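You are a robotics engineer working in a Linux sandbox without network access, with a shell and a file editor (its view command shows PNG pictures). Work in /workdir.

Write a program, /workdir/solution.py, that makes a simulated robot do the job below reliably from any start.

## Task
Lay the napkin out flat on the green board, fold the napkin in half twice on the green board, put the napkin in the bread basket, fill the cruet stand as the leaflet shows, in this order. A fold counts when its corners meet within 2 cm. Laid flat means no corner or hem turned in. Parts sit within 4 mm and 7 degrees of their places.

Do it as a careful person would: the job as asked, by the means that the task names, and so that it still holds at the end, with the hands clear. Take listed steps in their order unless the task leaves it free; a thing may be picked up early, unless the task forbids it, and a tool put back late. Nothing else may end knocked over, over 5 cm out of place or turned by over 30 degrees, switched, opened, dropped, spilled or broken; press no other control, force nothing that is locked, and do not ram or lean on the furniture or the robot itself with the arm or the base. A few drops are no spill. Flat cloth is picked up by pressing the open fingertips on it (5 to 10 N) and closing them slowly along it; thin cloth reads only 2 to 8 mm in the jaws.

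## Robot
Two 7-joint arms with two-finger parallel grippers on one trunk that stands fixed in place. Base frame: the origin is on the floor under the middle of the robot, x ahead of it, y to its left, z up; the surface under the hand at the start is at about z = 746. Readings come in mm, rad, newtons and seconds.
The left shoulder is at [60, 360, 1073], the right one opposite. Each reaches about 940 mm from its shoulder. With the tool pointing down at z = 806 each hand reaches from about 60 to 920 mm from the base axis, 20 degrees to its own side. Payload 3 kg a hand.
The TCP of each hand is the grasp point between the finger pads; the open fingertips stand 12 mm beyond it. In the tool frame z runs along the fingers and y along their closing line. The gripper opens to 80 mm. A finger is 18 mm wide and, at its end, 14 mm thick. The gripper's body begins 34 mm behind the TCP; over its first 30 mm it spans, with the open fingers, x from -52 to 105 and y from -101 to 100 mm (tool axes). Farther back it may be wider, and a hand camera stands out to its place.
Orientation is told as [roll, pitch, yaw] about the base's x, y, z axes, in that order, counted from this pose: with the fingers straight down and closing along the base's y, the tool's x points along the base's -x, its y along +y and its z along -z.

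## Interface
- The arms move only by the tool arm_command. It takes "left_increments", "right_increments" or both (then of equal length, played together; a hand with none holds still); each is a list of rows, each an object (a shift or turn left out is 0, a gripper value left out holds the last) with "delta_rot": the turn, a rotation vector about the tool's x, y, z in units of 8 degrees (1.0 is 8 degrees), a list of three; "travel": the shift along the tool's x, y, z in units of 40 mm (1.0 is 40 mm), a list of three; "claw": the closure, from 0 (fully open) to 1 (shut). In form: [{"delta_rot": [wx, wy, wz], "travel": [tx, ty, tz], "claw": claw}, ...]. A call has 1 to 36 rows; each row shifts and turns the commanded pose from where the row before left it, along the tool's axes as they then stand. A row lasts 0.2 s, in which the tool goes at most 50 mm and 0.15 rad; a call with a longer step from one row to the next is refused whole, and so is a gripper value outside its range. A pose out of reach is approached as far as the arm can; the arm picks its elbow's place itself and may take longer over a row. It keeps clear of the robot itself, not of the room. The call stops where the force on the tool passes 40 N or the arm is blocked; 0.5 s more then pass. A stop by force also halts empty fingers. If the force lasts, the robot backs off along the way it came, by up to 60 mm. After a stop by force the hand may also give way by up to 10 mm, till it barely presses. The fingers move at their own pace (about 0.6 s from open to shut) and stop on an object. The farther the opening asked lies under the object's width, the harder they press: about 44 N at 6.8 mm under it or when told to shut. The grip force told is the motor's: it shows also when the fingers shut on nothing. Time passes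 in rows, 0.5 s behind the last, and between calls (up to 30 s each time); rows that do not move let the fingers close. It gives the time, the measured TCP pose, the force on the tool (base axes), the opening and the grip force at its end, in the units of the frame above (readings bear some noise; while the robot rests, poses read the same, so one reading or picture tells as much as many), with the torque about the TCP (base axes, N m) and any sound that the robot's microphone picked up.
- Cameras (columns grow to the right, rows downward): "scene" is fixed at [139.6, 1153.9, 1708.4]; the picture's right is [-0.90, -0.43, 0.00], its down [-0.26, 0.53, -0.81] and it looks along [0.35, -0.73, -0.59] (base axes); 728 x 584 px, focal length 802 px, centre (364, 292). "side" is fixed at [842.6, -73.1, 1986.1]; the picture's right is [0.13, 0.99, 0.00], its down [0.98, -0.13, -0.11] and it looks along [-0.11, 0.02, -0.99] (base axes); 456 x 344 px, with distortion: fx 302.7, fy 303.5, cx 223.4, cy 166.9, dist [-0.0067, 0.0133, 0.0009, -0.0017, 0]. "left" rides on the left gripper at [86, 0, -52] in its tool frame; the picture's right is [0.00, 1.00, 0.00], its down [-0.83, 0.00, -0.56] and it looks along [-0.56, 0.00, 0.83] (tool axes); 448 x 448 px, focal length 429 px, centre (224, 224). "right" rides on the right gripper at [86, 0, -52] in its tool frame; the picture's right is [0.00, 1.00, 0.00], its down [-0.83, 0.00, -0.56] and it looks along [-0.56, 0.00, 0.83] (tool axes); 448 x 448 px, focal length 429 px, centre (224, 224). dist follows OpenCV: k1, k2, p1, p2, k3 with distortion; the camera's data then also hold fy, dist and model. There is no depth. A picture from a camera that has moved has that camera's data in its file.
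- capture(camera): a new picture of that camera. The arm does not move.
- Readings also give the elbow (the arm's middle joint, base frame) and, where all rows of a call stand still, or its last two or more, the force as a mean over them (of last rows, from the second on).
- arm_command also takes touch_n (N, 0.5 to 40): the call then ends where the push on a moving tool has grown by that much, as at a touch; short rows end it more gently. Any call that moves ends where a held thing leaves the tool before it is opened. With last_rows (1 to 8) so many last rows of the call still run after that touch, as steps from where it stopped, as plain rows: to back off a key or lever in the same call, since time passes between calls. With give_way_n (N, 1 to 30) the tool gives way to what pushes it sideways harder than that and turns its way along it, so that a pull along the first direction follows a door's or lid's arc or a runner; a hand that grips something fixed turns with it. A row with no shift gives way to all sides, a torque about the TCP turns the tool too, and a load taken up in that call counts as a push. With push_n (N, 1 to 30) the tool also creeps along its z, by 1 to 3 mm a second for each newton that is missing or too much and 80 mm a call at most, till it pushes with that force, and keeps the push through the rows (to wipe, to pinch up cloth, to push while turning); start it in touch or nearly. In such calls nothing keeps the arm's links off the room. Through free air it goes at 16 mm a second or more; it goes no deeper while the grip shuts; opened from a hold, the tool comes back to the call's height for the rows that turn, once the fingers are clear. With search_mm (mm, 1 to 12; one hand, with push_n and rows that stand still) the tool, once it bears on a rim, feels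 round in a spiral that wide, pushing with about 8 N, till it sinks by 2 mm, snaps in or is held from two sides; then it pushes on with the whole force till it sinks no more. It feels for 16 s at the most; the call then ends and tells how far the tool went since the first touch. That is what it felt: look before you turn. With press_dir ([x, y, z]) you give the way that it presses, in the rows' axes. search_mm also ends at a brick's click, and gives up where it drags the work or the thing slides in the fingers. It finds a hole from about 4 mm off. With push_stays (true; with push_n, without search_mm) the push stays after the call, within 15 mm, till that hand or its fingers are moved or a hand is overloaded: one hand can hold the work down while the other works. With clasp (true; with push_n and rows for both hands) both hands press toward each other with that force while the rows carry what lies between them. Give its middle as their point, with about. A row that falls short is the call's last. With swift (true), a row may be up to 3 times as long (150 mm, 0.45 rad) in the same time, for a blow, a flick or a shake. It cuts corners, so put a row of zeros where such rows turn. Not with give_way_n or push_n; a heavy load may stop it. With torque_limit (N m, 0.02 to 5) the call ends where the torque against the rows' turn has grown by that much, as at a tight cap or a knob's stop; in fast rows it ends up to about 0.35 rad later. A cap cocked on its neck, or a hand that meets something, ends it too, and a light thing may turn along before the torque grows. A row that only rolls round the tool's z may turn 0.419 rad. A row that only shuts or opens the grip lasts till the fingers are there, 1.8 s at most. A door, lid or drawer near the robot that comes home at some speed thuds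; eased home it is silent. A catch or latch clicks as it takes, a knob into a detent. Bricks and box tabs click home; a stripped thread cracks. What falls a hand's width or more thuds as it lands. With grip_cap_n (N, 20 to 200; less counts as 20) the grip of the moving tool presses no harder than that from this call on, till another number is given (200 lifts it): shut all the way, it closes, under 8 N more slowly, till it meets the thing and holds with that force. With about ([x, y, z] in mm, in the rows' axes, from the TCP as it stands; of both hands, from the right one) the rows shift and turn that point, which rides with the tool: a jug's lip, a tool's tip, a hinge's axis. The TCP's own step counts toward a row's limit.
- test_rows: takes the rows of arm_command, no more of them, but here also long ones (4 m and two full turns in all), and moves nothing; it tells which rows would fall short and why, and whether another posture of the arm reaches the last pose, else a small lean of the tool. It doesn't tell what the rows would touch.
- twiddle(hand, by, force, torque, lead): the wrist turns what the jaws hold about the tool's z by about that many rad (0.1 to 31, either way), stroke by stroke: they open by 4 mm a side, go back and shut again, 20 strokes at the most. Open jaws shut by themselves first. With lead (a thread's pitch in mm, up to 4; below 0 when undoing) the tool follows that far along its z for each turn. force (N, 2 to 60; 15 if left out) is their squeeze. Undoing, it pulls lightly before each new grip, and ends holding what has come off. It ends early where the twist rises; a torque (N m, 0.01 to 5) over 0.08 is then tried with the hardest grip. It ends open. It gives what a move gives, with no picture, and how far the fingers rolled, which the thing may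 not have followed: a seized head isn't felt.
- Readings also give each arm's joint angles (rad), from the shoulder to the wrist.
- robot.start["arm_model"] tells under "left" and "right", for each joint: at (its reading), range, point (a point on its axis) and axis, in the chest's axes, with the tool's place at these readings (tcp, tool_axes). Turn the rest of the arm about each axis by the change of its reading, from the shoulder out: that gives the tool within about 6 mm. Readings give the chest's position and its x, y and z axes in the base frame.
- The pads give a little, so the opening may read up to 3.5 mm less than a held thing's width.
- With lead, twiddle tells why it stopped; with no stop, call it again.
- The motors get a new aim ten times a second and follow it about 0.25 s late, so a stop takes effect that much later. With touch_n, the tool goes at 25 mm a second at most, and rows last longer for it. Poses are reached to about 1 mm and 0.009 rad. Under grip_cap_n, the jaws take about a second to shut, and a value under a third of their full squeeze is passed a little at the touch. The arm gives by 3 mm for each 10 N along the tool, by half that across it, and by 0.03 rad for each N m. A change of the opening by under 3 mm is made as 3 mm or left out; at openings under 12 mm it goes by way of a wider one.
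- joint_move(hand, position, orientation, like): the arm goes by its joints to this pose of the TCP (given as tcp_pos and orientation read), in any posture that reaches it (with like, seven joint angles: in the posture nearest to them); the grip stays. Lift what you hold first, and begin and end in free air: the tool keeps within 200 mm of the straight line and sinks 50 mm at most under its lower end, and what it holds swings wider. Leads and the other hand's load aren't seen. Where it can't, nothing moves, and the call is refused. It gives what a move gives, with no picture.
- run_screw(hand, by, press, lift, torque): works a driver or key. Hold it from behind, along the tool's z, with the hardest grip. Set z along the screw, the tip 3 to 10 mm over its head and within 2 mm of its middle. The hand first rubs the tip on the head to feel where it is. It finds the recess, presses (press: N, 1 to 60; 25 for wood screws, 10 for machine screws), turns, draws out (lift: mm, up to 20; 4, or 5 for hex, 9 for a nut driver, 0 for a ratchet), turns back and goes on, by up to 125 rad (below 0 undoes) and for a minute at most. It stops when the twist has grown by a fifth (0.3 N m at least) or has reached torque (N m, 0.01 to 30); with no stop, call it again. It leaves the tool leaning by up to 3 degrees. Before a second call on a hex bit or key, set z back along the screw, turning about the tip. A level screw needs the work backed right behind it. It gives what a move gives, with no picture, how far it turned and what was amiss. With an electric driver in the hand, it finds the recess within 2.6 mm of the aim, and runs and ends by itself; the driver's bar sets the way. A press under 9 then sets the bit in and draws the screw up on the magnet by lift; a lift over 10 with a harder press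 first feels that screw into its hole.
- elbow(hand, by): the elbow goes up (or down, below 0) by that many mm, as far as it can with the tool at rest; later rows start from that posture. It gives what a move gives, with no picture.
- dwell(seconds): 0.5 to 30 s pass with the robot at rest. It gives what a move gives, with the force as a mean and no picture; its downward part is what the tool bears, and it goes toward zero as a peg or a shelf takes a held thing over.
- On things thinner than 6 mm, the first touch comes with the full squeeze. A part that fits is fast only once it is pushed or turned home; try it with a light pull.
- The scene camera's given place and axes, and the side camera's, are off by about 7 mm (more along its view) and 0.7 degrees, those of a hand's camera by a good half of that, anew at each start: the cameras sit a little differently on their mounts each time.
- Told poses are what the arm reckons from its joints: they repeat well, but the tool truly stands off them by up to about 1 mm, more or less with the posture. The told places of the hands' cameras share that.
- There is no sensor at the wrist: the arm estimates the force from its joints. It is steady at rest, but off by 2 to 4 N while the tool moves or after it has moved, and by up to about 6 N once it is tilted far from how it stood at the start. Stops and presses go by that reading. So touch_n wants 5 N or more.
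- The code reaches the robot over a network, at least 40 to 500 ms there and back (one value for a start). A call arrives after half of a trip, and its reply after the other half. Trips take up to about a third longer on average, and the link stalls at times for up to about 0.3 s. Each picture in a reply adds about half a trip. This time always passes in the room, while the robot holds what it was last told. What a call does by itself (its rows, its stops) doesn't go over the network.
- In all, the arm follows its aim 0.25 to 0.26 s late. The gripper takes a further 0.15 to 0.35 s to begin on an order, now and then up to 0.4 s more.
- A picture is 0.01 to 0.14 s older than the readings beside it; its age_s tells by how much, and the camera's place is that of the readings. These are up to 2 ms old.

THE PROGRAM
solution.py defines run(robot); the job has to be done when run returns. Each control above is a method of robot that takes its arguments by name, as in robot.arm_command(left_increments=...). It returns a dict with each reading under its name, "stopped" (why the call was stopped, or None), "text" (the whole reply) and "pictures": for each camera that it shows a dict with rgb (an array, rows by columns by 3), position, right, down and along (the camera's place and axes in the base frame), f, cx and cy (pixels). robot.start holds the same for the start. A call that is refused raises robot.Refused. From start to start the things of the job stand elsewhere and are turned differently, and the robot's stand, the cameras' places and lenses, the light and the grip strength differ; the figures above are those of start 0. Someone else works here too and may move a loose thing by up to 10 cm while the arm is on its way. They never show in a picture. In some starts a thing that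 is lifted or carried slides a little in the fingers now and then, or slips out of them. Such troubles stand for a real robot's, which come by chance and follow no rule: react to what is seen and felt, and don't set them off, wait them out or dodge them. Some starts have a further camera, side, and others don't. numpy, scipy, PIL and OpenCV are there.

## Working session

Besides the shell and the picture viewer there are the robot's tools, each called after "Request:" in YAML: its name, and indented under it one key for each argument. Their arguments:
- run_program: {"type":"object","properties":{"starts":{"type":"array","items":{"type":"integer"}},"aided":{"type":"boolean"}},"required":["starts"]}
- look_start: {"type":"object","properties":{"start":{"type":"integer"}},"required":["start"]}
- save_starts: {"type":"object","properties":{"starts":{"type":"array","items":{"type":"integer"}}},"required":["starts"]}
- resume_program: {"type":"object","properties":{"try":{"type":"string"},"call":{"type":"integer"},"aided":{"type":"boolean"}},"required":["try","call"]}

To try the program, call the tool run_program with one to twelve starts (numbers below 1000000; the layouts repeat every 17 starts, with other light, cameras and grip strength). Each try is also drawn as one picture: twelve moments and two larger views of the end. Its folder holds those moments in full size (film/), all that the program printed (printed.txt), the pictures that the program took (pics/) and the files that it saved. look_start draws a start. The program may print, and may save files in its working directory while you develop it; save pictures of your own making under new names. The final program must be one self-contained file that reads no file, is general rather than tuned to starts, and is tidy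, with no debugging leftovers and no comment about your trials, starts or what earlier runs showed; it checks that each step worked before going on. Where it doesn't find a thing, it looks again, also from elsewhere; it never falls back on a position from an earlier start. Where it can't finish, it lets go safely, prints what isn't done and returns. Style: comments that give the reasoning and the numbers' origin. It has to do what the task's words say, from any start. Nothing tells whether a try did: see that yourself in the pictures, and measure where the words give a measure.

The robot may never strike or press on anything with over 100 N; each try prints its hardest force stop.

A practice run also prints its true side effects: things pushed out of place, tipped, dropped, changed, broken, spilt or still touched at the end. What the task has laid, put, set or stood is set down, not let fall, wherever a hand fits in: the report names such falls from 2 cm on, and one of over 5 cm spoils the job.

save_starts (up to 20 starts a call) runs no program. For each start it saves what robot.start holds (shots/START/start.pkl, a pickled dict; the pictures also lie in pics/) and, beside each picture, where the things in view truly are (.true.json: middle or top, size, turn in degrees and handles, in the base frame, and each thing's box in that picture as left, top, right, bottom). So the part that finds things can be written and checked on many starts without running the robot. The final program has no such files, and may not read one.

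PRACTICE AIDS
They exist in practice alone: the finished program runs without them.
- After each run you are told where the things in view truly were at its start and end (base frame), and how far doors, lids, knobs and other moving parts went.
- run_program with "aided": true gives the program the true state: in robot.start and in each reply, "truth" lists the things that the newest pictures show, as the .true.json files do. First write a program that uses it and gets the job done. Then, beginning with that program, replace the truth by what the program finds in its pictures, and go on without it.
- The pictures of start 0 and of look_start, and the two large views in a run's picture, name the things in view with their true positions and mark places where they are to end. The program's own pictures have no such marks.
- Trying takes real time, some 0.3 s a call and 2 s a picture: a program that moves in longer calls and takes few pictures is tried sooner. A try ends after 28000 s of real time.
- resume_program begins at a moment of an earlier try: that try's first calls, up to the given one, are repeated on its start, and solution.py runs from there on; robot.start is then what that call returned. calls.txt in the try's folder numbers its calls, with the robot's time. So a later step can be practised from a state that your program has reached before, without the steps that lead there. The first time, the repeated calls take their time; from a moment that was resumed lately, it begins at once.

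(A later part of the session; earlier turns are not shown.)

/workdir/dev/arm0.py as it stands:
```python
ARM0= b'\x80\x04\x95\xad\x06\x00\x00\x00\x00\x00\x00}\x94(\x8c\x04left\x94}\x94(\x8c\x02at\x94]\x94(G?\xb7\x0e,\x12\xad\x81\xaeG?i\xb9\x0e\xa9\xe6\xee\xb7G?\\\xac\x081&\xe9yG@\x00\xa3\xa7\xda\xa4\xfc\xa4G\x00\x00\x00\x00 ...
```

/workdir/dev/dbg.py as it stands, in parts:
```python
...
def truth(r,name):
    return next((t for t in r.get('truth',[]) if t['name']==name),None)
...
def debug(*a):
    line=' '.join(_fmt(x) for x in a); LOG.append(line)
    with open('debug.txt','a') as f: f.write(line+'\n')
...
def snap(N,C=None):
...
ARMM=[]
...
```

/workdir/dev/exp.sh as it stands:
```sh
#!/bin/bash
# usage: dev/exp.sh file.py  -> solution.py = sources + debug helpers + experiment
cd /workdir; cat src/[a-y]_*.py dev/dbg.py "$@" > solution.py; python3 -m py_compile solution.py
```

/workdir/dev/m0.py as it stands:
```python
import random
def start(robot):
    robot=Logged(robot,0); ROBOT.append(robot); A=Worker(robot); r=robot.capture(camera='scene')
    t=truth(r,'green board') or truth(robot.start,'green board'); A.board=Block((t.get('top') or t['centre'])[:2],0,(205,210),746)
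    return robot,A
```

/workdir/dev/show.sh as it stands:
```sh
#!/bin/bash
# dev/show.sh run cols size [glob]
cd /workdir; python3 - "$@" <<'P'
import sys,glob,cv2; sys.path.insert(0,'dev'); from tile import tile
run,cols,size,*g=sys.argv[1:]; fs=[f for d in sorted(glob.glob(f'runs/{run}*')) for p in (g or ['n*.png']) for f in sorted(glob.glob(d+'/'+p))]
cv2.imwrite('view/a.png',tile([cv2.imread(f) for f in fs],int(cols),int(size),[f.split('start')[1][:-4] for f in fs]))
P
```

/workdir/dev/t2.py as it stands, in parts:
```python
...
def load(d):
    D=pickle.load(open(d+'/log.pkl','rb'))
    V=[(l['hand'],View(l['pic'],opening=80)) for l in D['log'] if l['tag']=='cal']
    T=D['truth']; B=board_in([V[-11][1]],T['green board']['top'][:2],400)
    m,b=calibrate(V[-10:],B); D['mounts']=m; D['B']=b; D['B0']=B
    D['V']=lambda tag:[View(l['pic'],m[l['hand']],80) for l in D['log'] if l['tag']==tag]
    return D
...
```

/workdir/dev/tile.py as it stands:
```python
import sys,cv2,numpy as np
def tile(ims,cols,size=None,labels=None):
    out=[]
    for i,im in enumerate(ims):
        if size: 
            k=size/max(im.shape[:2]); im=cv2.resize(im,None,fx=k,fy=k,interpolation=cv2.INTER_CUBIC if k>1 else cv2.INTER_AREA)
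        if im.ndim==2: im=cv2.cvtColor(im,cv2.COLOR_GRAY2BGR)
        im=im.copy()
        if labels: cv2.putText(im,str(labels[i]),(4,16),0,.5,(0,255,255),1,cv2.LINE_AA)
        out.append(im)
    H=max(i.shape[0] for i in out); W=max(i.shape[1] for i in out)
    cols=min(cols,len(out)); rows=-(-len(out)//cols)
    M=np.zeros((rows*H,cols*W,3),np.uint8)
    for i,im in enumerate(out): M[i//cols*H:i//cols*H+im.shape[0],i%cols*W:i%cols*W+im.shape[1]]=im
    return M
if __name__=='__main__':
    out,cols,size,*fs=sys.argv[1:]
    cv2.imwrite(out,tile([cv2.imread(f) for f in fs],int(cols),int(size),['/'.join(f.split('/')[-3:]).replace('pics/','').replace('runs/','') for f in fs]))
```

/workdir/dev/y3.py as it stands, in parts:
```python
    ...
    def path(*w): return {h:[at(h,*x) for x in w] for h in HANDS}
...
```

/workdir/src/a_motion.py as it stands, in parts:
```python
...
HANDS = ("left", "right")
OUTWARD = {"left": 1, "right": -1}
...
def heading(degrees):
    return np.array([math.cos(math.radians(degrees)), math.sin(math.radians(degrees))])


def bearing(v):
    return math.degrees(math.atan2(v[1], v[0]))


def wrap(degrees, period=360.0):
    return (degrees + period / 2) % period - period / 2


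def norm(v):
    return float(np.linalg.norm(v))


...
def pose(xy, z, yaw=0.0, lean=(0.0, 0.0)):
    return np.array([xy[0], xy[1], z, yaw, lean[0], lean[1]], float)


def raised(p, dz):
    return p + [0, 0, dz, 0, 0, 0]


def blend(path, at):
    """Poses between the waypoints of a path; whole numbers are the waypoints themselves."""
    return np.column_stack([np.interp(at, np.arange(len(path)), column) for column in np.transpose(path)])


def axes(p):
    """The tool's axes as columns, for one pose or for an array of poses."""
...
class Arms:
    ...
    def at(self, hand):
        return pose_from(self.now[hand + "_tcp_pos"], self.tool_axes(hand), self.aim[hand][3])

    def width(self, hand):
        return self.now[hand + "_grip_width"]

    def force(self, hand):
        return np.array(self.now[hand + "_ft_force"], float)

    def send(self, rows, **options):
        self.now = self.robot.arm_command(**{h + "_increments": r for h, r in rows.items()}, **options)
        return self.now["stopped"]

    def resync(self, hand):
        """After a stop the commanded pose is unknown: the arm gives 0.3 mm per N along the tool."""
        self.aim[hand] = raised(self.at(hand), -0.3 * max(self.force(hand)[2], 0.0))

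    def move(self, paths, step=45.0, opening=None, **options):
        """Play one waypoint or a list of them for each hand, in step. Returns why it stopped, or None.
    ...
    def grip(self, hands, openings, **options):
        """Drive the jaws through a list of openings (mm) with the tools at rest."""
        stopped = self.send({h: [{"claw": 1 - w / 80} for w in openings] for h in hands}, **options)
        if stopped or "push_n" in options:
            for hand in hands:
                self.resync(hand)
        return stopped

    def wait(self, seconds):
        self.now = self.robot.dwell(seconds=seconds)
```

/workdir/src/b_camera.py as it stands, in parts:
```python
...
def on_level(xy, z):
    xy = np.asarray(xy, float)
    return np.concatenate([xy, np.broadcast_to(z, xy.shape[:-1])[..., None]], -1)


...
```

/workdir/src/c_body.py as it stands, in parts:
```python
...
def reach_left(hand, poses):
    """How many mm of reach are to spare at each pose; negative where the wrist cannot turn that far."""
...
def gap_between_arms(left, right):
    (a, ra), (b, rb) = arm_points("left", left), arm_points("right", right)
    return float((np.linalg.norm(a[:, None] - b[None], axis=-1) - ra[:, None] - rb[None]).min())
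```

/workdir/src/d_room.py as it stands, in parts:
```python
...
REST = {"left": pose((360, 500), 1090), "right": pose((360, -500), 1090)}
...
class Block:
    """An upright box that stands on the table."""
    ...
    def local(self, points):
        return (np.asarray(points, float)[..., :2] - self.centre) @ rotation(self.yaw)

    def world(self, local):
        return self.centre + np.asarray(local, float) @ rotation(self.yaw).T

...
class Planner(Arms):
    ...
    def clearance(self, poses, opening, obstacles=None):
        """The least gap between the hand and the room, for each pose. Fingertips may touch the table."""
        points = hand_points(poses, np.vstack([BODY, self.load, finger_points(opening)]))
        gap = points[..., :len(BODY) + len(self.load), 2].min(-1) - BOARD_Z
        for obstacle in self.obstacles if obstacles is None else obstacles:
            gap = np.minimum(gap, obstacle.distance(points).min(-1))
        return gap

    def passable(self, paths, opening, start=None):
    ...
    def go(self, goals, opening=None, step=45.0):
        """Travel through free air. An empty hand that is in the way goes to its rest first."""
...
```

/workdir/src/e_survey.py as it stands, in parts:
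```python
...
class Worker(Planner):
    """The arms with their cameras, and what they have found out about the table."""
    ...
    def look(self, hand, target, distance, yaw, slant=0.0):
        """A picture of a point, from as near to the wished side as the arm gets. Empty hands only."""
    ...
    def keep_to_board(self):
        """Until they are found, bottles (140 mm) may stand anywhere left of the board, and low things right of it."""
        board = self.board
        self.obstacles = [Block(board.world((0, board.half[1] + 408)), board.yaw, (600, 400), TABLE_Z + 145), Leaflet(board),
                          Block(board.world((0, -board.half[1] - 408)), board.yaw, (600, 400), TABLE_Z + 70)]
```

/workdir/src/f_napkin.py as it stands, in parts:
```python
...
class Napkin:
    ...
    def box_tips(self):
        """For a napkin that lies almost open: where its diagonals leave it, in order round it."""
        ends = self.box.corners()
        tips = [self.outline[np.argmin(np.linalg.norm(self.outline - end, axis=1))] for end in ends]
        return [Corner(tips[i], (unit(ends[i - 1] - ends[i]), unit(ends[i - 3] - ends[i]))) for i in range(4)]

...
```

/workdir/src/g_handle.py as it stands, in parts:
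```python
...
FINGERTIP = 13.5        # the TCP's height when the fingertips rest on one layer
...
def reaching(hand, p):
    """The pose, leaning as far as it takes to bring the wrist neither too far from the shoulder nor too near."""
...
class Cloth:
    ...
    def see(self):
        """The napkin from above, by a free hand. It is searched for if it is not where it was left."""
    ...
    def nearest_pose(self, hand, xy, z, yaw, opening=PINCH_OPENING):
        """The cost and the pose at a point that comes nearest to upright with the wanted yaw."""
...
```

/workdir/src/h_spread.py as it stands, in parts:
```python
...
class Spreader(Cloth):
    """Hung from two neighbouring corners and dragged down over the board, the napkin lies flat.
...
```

View /workdir/view/a.png

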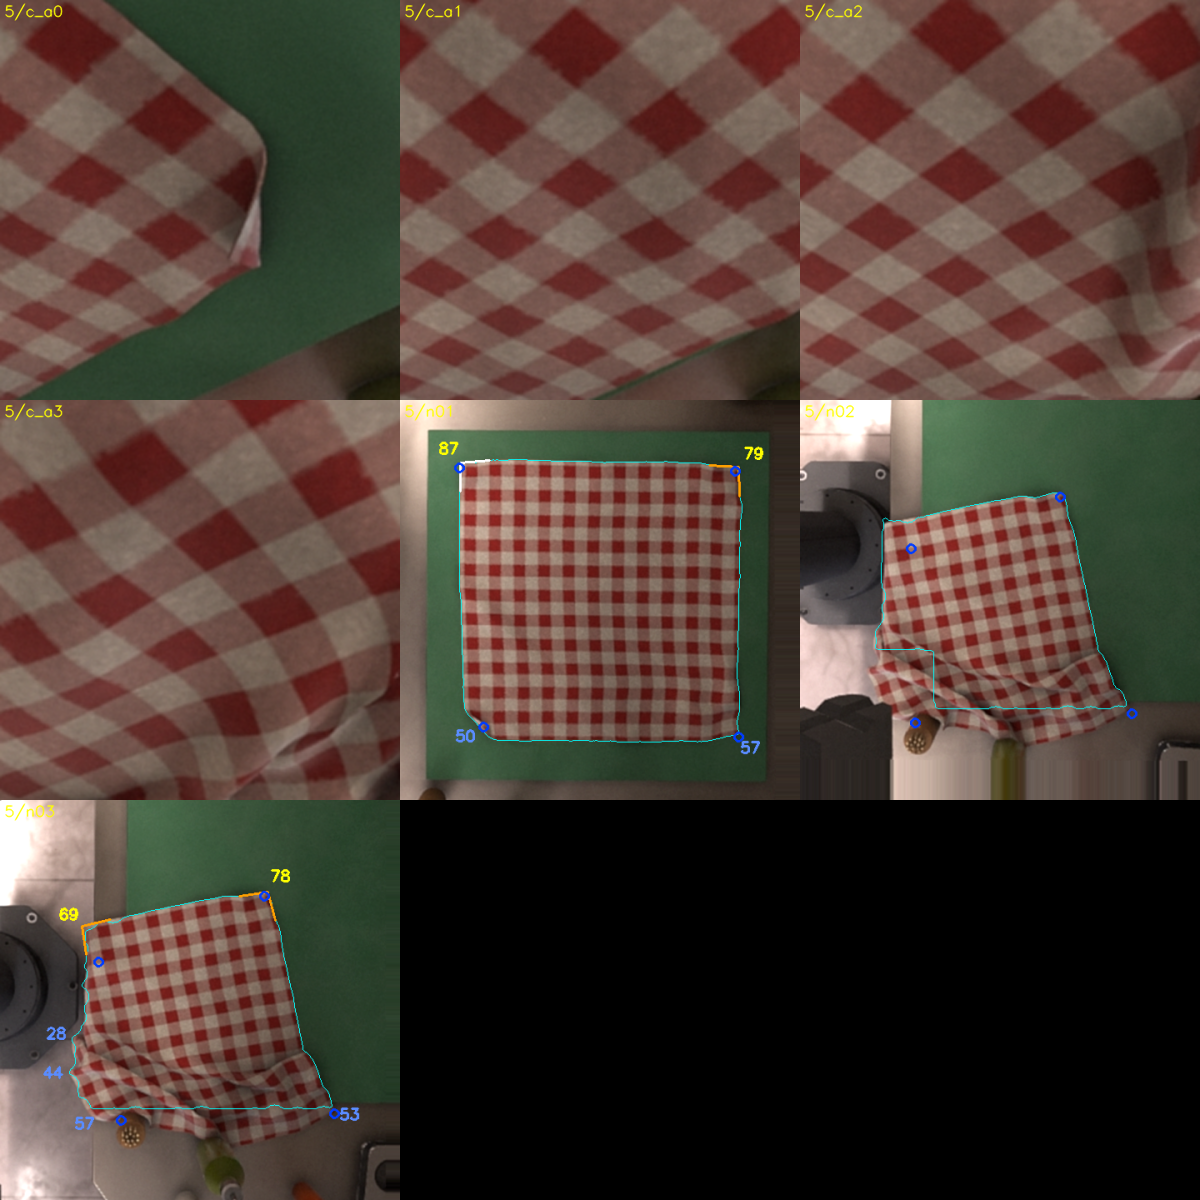

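```bash
cd /workdir && cat > dev/m3.py <<'E'
def side(A,c,tag):
    with contextlib.suppress(GiveUp):
        v=A.look('right',on_level(c.tip+c.inward*15,750),200,wrap(bearing(c.inward)+90-45,180)+45,50)
        cv2.imwrite('c_%s.png'%tag,v.rgb[110:330,114:334,::-1])
    t=truth(ROBOT[0].capture(camera='scene'),'napkin'); debug(tag,np.array(t['own_corners']),t['lies_open'],t['top_z'])
def stroke(A,C,c,h,push,far,dwell=2):
    best=min((C.nearest_pose(h,c.tip+c.inward*30,746+FINGERTIP,wrap(bearing(c.inward)-90,180)+k,60) for k in (-180,0,180)),key=lambda f:f[0])[1]
    A.go({h:raised(best,40)},0); A.move({h:raised(best,3)},12)
    A.grip([h],[0]*7,push_n=5,give_way_n=1,grip_cap_n=20); debug('pressed',A.at(h),A.force(h))
    f=(axes(best).T@np.r_[-c.inward,0]*far/2/8/40).tolist()
    A.send({h:[{'claw':1-x/80,'travel':f} for x in np.linspace(0,far,9)[1:]]+[{}]*dwell},push_n=push); A.resync(h); debug('open',A.at(h),A.force(h),A.width(h))
    A.move({h:raised(A.aim[h],50)},20)
def run(robot):
    ARMM.append(pickle.loads(ARM0)); robot,A=start(robot); A.keep_to_board(); A.obstacles.pop(); C=Spreader(A); C.place=A.board.centre
    N=C.see(); snap(N,N.corners); c=min(N.box_tips(),key=lambda c:norm(c.tip-(445,90)))
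    stroke(A,C,c,'left',8,36,10); A.go({'left':REST['left']}); side(A,c,'a1')
    stroke(A,C,c,'left',12,60); A.go({'left':REST['left']}); side(A,c,'a2')
    N=C.see(); snap(N,N.corners)
E
dev/exp.sh dev/arm0.py dev/m0.py dev/m3.py
```

```text
(no output)
```

Request:
resume_program:
  try: "070_start5"
  call: 85
  aided: true

```text
start 5: the program ran to its end; ended at 290 s after 29 calls; force stops 0; side effects: none; picture: runs/073_start5/film.png
truly, at the start (base frame, mm): napkin middle [533.0, -399.0, 755.0], its own corners [[599.0, -341.0, 741.0], [636.0, -435.0, 742.0], [475.0, -535.0, 741.0], [452.0, -281.0, 742.0]], 38% lying open; green board top [595.0, -60.0, 746.0], turned 90.0 degrees; bread basket top [843.0, -439.0, 745.0], turned -100.0 degrees; cruet stand middle [727.0, 287.0, 796.0], turned -85.0 degrees; oil cruet middle [497.0, 211.0, 810.0], turned 88.0 degrees; chilli oil bottle middle [605.0, 260.0, 789.0], turned 158.0 degrees; vinegar cruet middle [721.0, 442.0, 810.0], turned -142.0 degrees; salt shaker middle [466.0, 275.0, 773.0], turned 173.0 degrees; toothpick holder middle [398.0, 177.0, 771.0], turned -162.0 degrees; pepper shaker middle [563.0, 457.0, 773.0], turned -13.0 degrees; bread basket middle [843.0, -439.0, 760.0], turned -100.0 degrees
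truly, at the end (base frame, mm): napkin middle [548.0, -15.0, 747.0], its own corners [[713.0, 145.0, 749.0], [709.0, -178.0, 750.0], [379.0, -175.0, 747.0], [407.0, 128.0, 763.0]], 96% lying open; green board top [595.0, -60.0, 746.0], turned 90.0 degrees; bread basket top [843.0, -439.0, 745.0], turned -100.0 degrees; cruet stand middle [727.0, 287.0, 796.0], turned -85.0 degrees; oil cruet middle [497.0, 211.0, 810.0], turned 88.0 degrees; chilli oil bottle middle [605.0, 260.0, 789.0], turned 158.0 degrees; vinegar cruet middle [721.0, 442.0, 810.0], turned -142.0 degrees; salt shaker middle [466.0, 275.0, 773.0], turned 173.0 degrees; toothpick holder middle [398.0, 177.0, 771.0], turned -162.0 degrees; pepper shaker middle [563.0, 457.0, 773.0], turned -13.0 degrees
```

```bash
cd /workdir; cat runs/073*/debug.txt; dev/show.sh 073 4 330 'c_*.png' 'n*.png'
```

```text
  snap 1 open [[765 93 748] [760 -225 750] [431 -229 748] [461 77 763]] 763
pressed [473 59 760 -135 0.32 -0.08] [0.80 -0.30 3.8]
open [462 71 760 -135 0.08 -0.24] [1.30 -2.40 6.9] 36
a1 [[747 112 749] [738 -208 750] [409 -208 748] [437 101 763]] 0.99 763
pressed [474 57 760 -135 0.20 -0.12] [0.10 0.20 4.7]
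open [454 77 760 -135 0.08 -0.08] [2.00 -2.00 11.5] 59
a2 [[713 145 749] [709 -178 750] [379 -175 747] [407 128 763]] 0.96 763
  snap 2 open [[713 145 749] [709 -178 750] [379 -175 747] [407 128 763]] 763
  snap 3 open [[713 145 749] [709 -178 750] [379 -175 747] [407 128 763]] 763
```

View /workdir/view/a.png

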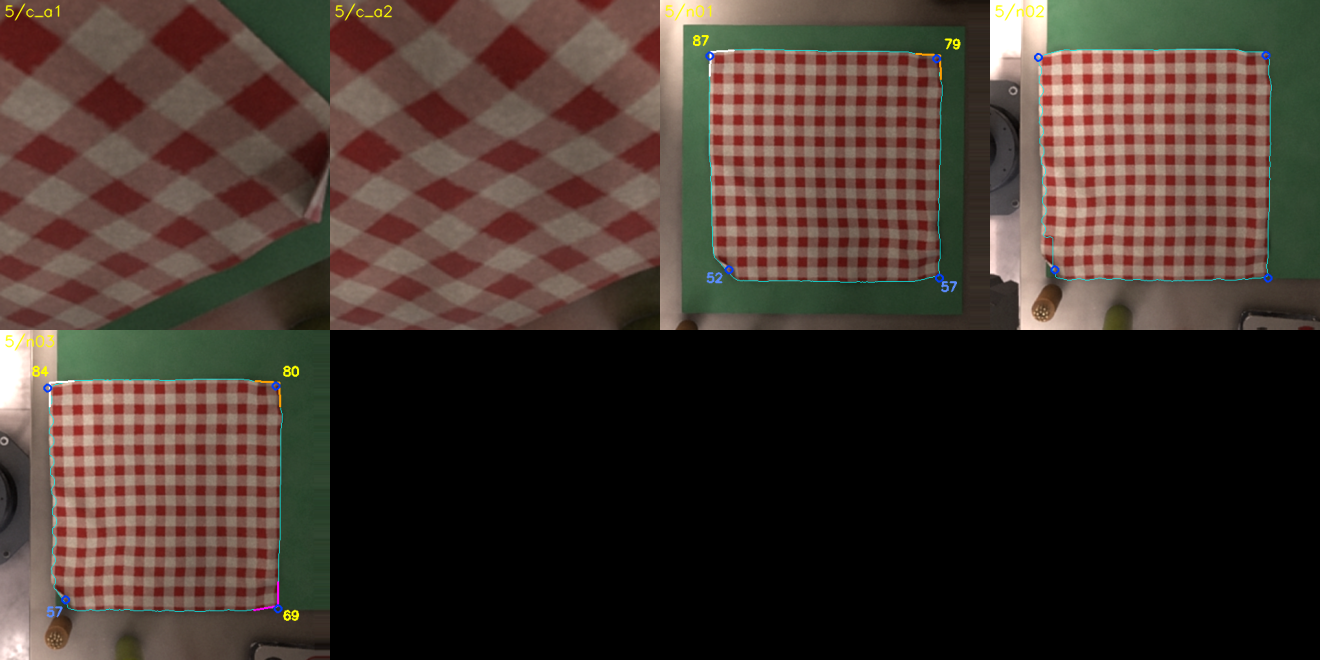

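```bash
cd /workdir && cat > dev/m3.py <<'E'
def side(A,c,tag):
    with contextlib.suppress(GiveUp):
        v=A.look('right',on_level(c.tip+c.inward*15,750),200,wrap(bearing(c.inward)+90-45,180)+45,50)
        cv2.imwrite('c_%s.png'%tag,v.rgb[110:330,114:334,::-1])
    t=truth(ROBOT[0].capture(camera='scene'),'napkin'); debug(tag,np.array(t['own_corners']),t['lies_open'],t['top_z'])
def by_tip(xy,z,yaw,n,tilt,op):
    p=pose((0,0),0,yaw,n*tilt); R=axes(p); y=R[:,1]*np.sign(R[:2,1]@n)
    p[:3]=np.r_[xy,z]+y*op/2-R[:,2]*12
    return p
def stroke(A,C,c,h,far,hard):
    best=min((C.nearest_pose(h,c.tip+c.inward*30,746+FINGERTIP,wrap(bearing(c.inward)-90,180)+k,60) for k in (-180,0,180)),key=lambda f:f[0])[1]
    heel=c.tip+c.inward*44
    f=lambda op,tilt,z=745.5:by_tip(heel,z,best[3],-c.inward,tilt,op+28)
    A.go({h:f(6,14,790)},6); A.move({h:f(6,14,752)},12); A.move({h:f(6,14)},3); debug('pressed',A.at(h),A.force(h))
    A.move({h:[f(22,7),f(far,4)]},4,[6,22,far]); A.grip([h],[far]*2); debug('open',A.at(h),A.force(h),A.width(h)); A.now=ROBOT[0].capture(camera=h); A.wait(.5)
    A.move({h:[f(far,0,747),f(far,-3,748.5-hard)]},2); A.wait(1.5); debug('down',A.at(h),A.force(h),A.width(h))
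    A.move({h:raised(A.aim[h],50)},20)
def run(robot):
    ARMM.append(pickle.loads(ARM0)); robot,A=start(robot); A.keep_to_board(); A.obstacles.pop(); C=Spreader(A); C.place=A.board.centre
    N=C.see(); snap(N,N.corners); c=min(N.box_tips(),key=lambda c:norm(c.tip-(445,90)))
    stroke(A,C,c,'left',30,2); A.go({'left':REST['left']}); side(A,c,'a1')
    N=C.see(); snap(N,N.corners); c=min(N.box_tips(),key=lambda c:norm(c.tip-(445,90)))
    stroke(A,C,c,'left',20,5); A.go({'left':REST['left']}); side(A,c,'a2')
    N=C.see(); snap(N,N.corners)
E
dev/exp.sh dev/arm0.py dev/m0.py dev/m3.py
```

```text
(no output)
```

Request:
resume_program:
  try: "070_start5"
  call: 85
  aided: true

```text
start 5: the program ran to its end; ended at 306 s after 40 calls; force stops 0; side effects: none; picture: runs/074_start5/film.png
truly, at the start (base frame, mm): napkin middle [533.0, -399.0, 755.0], its own corners [[599.0, -341.0, 741.0], [636.0, -435.0, 742.0], [475.0, -535.0, 741.0], [452.0, -281.0, 742.0]], 38% lying open; green board top [595.0, -60.0, 746.0], turned 90.0 degrees; bread basket top [843.0, -439.0, 745.0], turned -100.0 degrees; cruet stand middle [727.0, 287.0, 796.0], turned -85.0 degrees; oil cruet middle [497.0, 211.0, 810.0], turned 88.0 degrees; chilli oil bottle middle [605.0, 260.0, 789.0], turned 158.0 degrees; vinegar cruet middle [721.0, 442.0, 810.0], turned -142.0 degrees; salt shaker middle [466.0, 275.0, 773.0], turned 173.0 degrees; toothpick holder middle [398.0, 177.0, 771.0], turned -162.0 degrees; pepper shaker middle [563.0, 457.0, 773.0], turned -13.0 degrees; bread basket middle [843.0, -439.0, 760.0], turned -100.0 degrees
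truly, at the end (base frame, mm): napkin middle [599.0, -65.0, 747.0], its own corners [[765.0, 93.0, 748.0], [760.0, -225.0, 750.0], [431.0, -229.0, 748.0], [445.0, 92.0, 763.0]], 99% lying open; green board top [595.0, -60.0, 746.0], turned 90.0 degrees; bread basket top [843.0, -439.0, 745.0], turned -100.0 degrees; cruet stand middle [727.0, 287.0, 796.0], turned -85.0 degrees; oil cruet middle [497.0, 211.0, 810.0], turned 88.0 degrees; chilli oil bottle middle [605.0, 260.0, 789.0], turned 158.0 degrees; vinegar cruet middle [721.0, 442.0, 810.0], turned -142.0 degrees; salt shaker middle [466.0, 275.0, 773.0], turned 173.0 degrees; toothpick holder middle [398.0, 177.0, 771.0], turned -162.0 degrees; pepper shaker middle [563.0, 457.0, 773.0], turned -13.0 degrees
```

```bash
cd /workdir; cat runs/074*/debug.txt; dev/show.sh 074 4 330 'c_*.png' 'n*.png' 'pics/*left.png'
```

```text
  snap 1 open [[765 93 748] [760 -225 750] [431 -229 748] [461 77 763]] 763
pressed [474 58 764 -135 -9.9 9.6] [-0.40 0.30 4.3]
open [464 67 762 -134 -2.29 2.49] [0.70 -1.20 8.3] 30
down [463 68 761 -134 2.01 -1.64] [-1.20 -1.30 12.5] 29.4
a1 [[765 93 748] [760 -225 750] [431 -229 748] [448 89 764]] 0.99 764
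  snap 2 open [[765 93 748] [760 -225 750] [431 -229 748] [448 89 764]] 764
pressed [466 67 763 -134 -9.6 9.6] [-0.60 -0.30 6.9]
open [459 74 761 -134 -2.63 2.31] [0.30 -0.70 6.0] 19.2
down [459 74 760 -134 1.80 -1.76] [-0.90 1.20 16.7] 19.6
a2 [[765 93 748] [760 -225 750] [431 -229 748] [445 92 763]] 0.99 763
  snap 3 open [[765 93 748] [760 -225 750] [431 -229 748] [445 92 763]] 763
```

View /workdir/view/a.png

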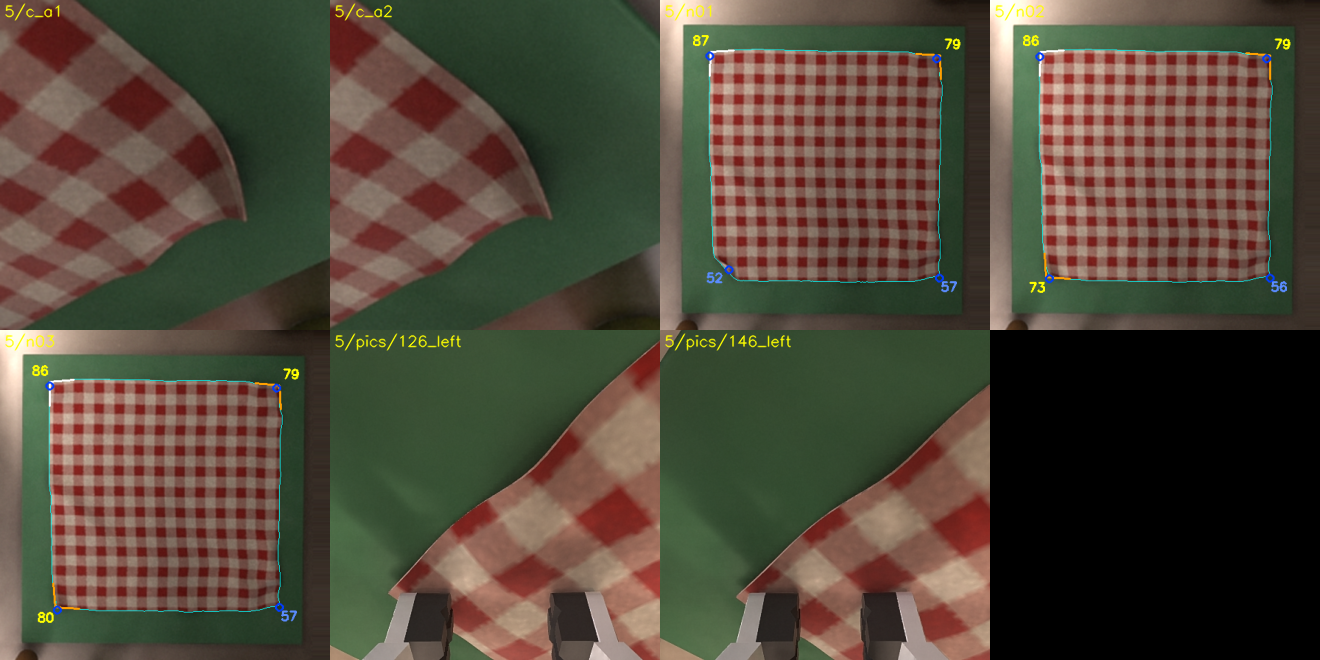

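```bash
cd /workdir && cat dev/base.py; cat > dev/fake.py <<'E'
exec(open('dev/base.py').read())
import pickle
ST=pickle.load(open(sorted(__import__('glob').glob('shots/*/start.pkl'))[0],'rb'))
CENTRES=[(645,40),(595,-10),(645,-60),(645,90),(545,-60),(595,-60),(645,-60),(695,-10),(695,-60),(545,40),(495,-10),(595,40),(545,40),(595,90),(595,40),(595,-10),(645,90)]
class FR:
    start=ST; Refused=Exception
def fake(c,bk=(235,-349,0)):
    A=Worker(FR()); A.board=Block(c,0,(205,210),746); A.keep_to_board(); A.obstacles[-1]=Block(A.board.world(bk[:2]),bk[2],(123,123),782); return A
def why(A,paths,opening,start=None):
    tr={}; out=[]
    for h in HANDS:
        p=np.vstack([(start or A.aim)[h],*paths.get(h,[])]); tr[h]=blend(p,np.linspace(0,len(p)-1,43))
        if h in paths:
            g=A.clearance(tr[h],opening); r=reach_left(h,tr[h]); out+=[h,'gap %.0f@%d'%(g.min(),g.argmin()),'reach %.0f@%d'%(r.min(),r.argmin())]
    g=np.array([gap_between_arms(*p) for p in zip(tr['left'][::3],tr['right'][::3])]); return out+['arms %.0f@%d (%.0f %.0f)'%(g.min(),3*g.argmin(),g[0],g[-1])]
E
cat > dev/f1.py <<'E'
exec(open('dev/fake.py').read())
for c in sorted(set(CENTRES)):
  A=fake(c); C=Spreader(A); board=A.board; ahead=heading(0)
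  for span,side,yl,yr in ((240,1,-135,-45),(240,1,45,-45),(240,1,-135,135),(240,-1,-45,45),(240,-1,-225,45),(240,-1,-45,225),(370,1,0,0),(370,1,-180,180),(370,1,0,180)):
    last={h:C.nearest_pose(h,board.world((-135 if side>0 else 115,OUTWARD[h]*span/2-max(15,span/2-105))),764,y)[1] for h,y in zip(HANDS,(yl,yr))}
    if any(p is None for p in last.values()): print(c,span,side,yl,yr,'no end'); continue
    start={h:reaching(h,pose(board.world((0,OUTWARD[h]*span/2-30)),1076,last[h][3])) for h in HANDS}
    st=[{h:reaching(h,np.r_[p[:2]+ahead*(u*side-board.local(p)[0]),p[2]+high,p[3],p[4:]*(high<20)]) for h,p in last.items()} for u,high in ((185,325),(160,275),(70,215),(-45,60),(-105,14))]+[last]
    P={h:[s[h] for s in st] for h in HANDS}
    A.now=dict(A.now,left_grip_width=2,right_grip_width=2)
    if not A.passable(P,0,start): print(c,span,side,yl,yr,[round(p[3]) for p in last.values()],*why(A,P,0,start))
E
python3 dev/f1.py
```

```text
import glob,json,os,sys,pickle
import numpy as np,cv2
sys.path.insert(0,'/workdir/dev')
from tile import tile
exec(''.join(open(f).read() for f in sorted(glob.glob('/workdir/src/[a-y]_*.py'))))
def loadpic(f):
    d=json.load(open(f[:-4]+'.json')); d['rgb']=cv2.imread(f)[...,::-1].copy(); return d
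def loadview(f): return View(loadpic(f))
def save(name,im): cv2.imwrite('/workdir/view/'+name+'.png',im[...,::-1] if im.ndim==3 else im)
(695, -60) 240 1 -135 -45 [-135, -45] left gap 22@31 reach -102@7 right gap 52@42 reach 20@14 arms 68@0 (68 68)
(695, -60) 240 1 45 -45 [45, -45] left gap 22@31 reach -102@7 right gap 52@42 reach 20@14 arms 58@0 (58 58)
(695, -60) 240 1 -135 135 [-135, 135] left gap 22@31 reach -102@7 right gap 52@42 reach 20@14 arms 68@0 (68 68)
(695, -60) 370 1 0 0 [0, 0] left gap 11@27 reach -102@7 right gap 52@42 reach 21@14 arms 154@0 (154 154)
(695, -60) 370 1 -180 180 [-180, 180] left gap 11@27 reach -102@7 right gap 52@42 reach 21@14 arms 154@0 (154 154)
(695, -60) 370 1 0 180 [0, 180] left gap 11@27 reach -102@7 right gap 52@42 reach 21@14 arms 154@0 (154 154)
```

```bash
cd /workdir && ls shots/0/pics shots | head -30; python3 - <<'P'
import sys,glob,cv2; sys.path.insert(0,'dev'); from tile import tile
fs=[sorted(glob.glob(f'runs/070_start{s}/pics/*right.png'))[0] for s in (4,8,10)]
cv2.imwrite('view/a.png',tile([cv2.imread(f) for f in fs],3,448,fs))
P
```

```text
shots:
0
1
10
11
12
13
14
15
16
2
3
4
5
6
7
8
9

shots/0/pics:
000_left.json
000_left.png
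000_left.true.json
000_right.json
000_right.png
000_right.true.json
000_scene.json
000_scene.png
000_scene.true.json
000_side.json
```

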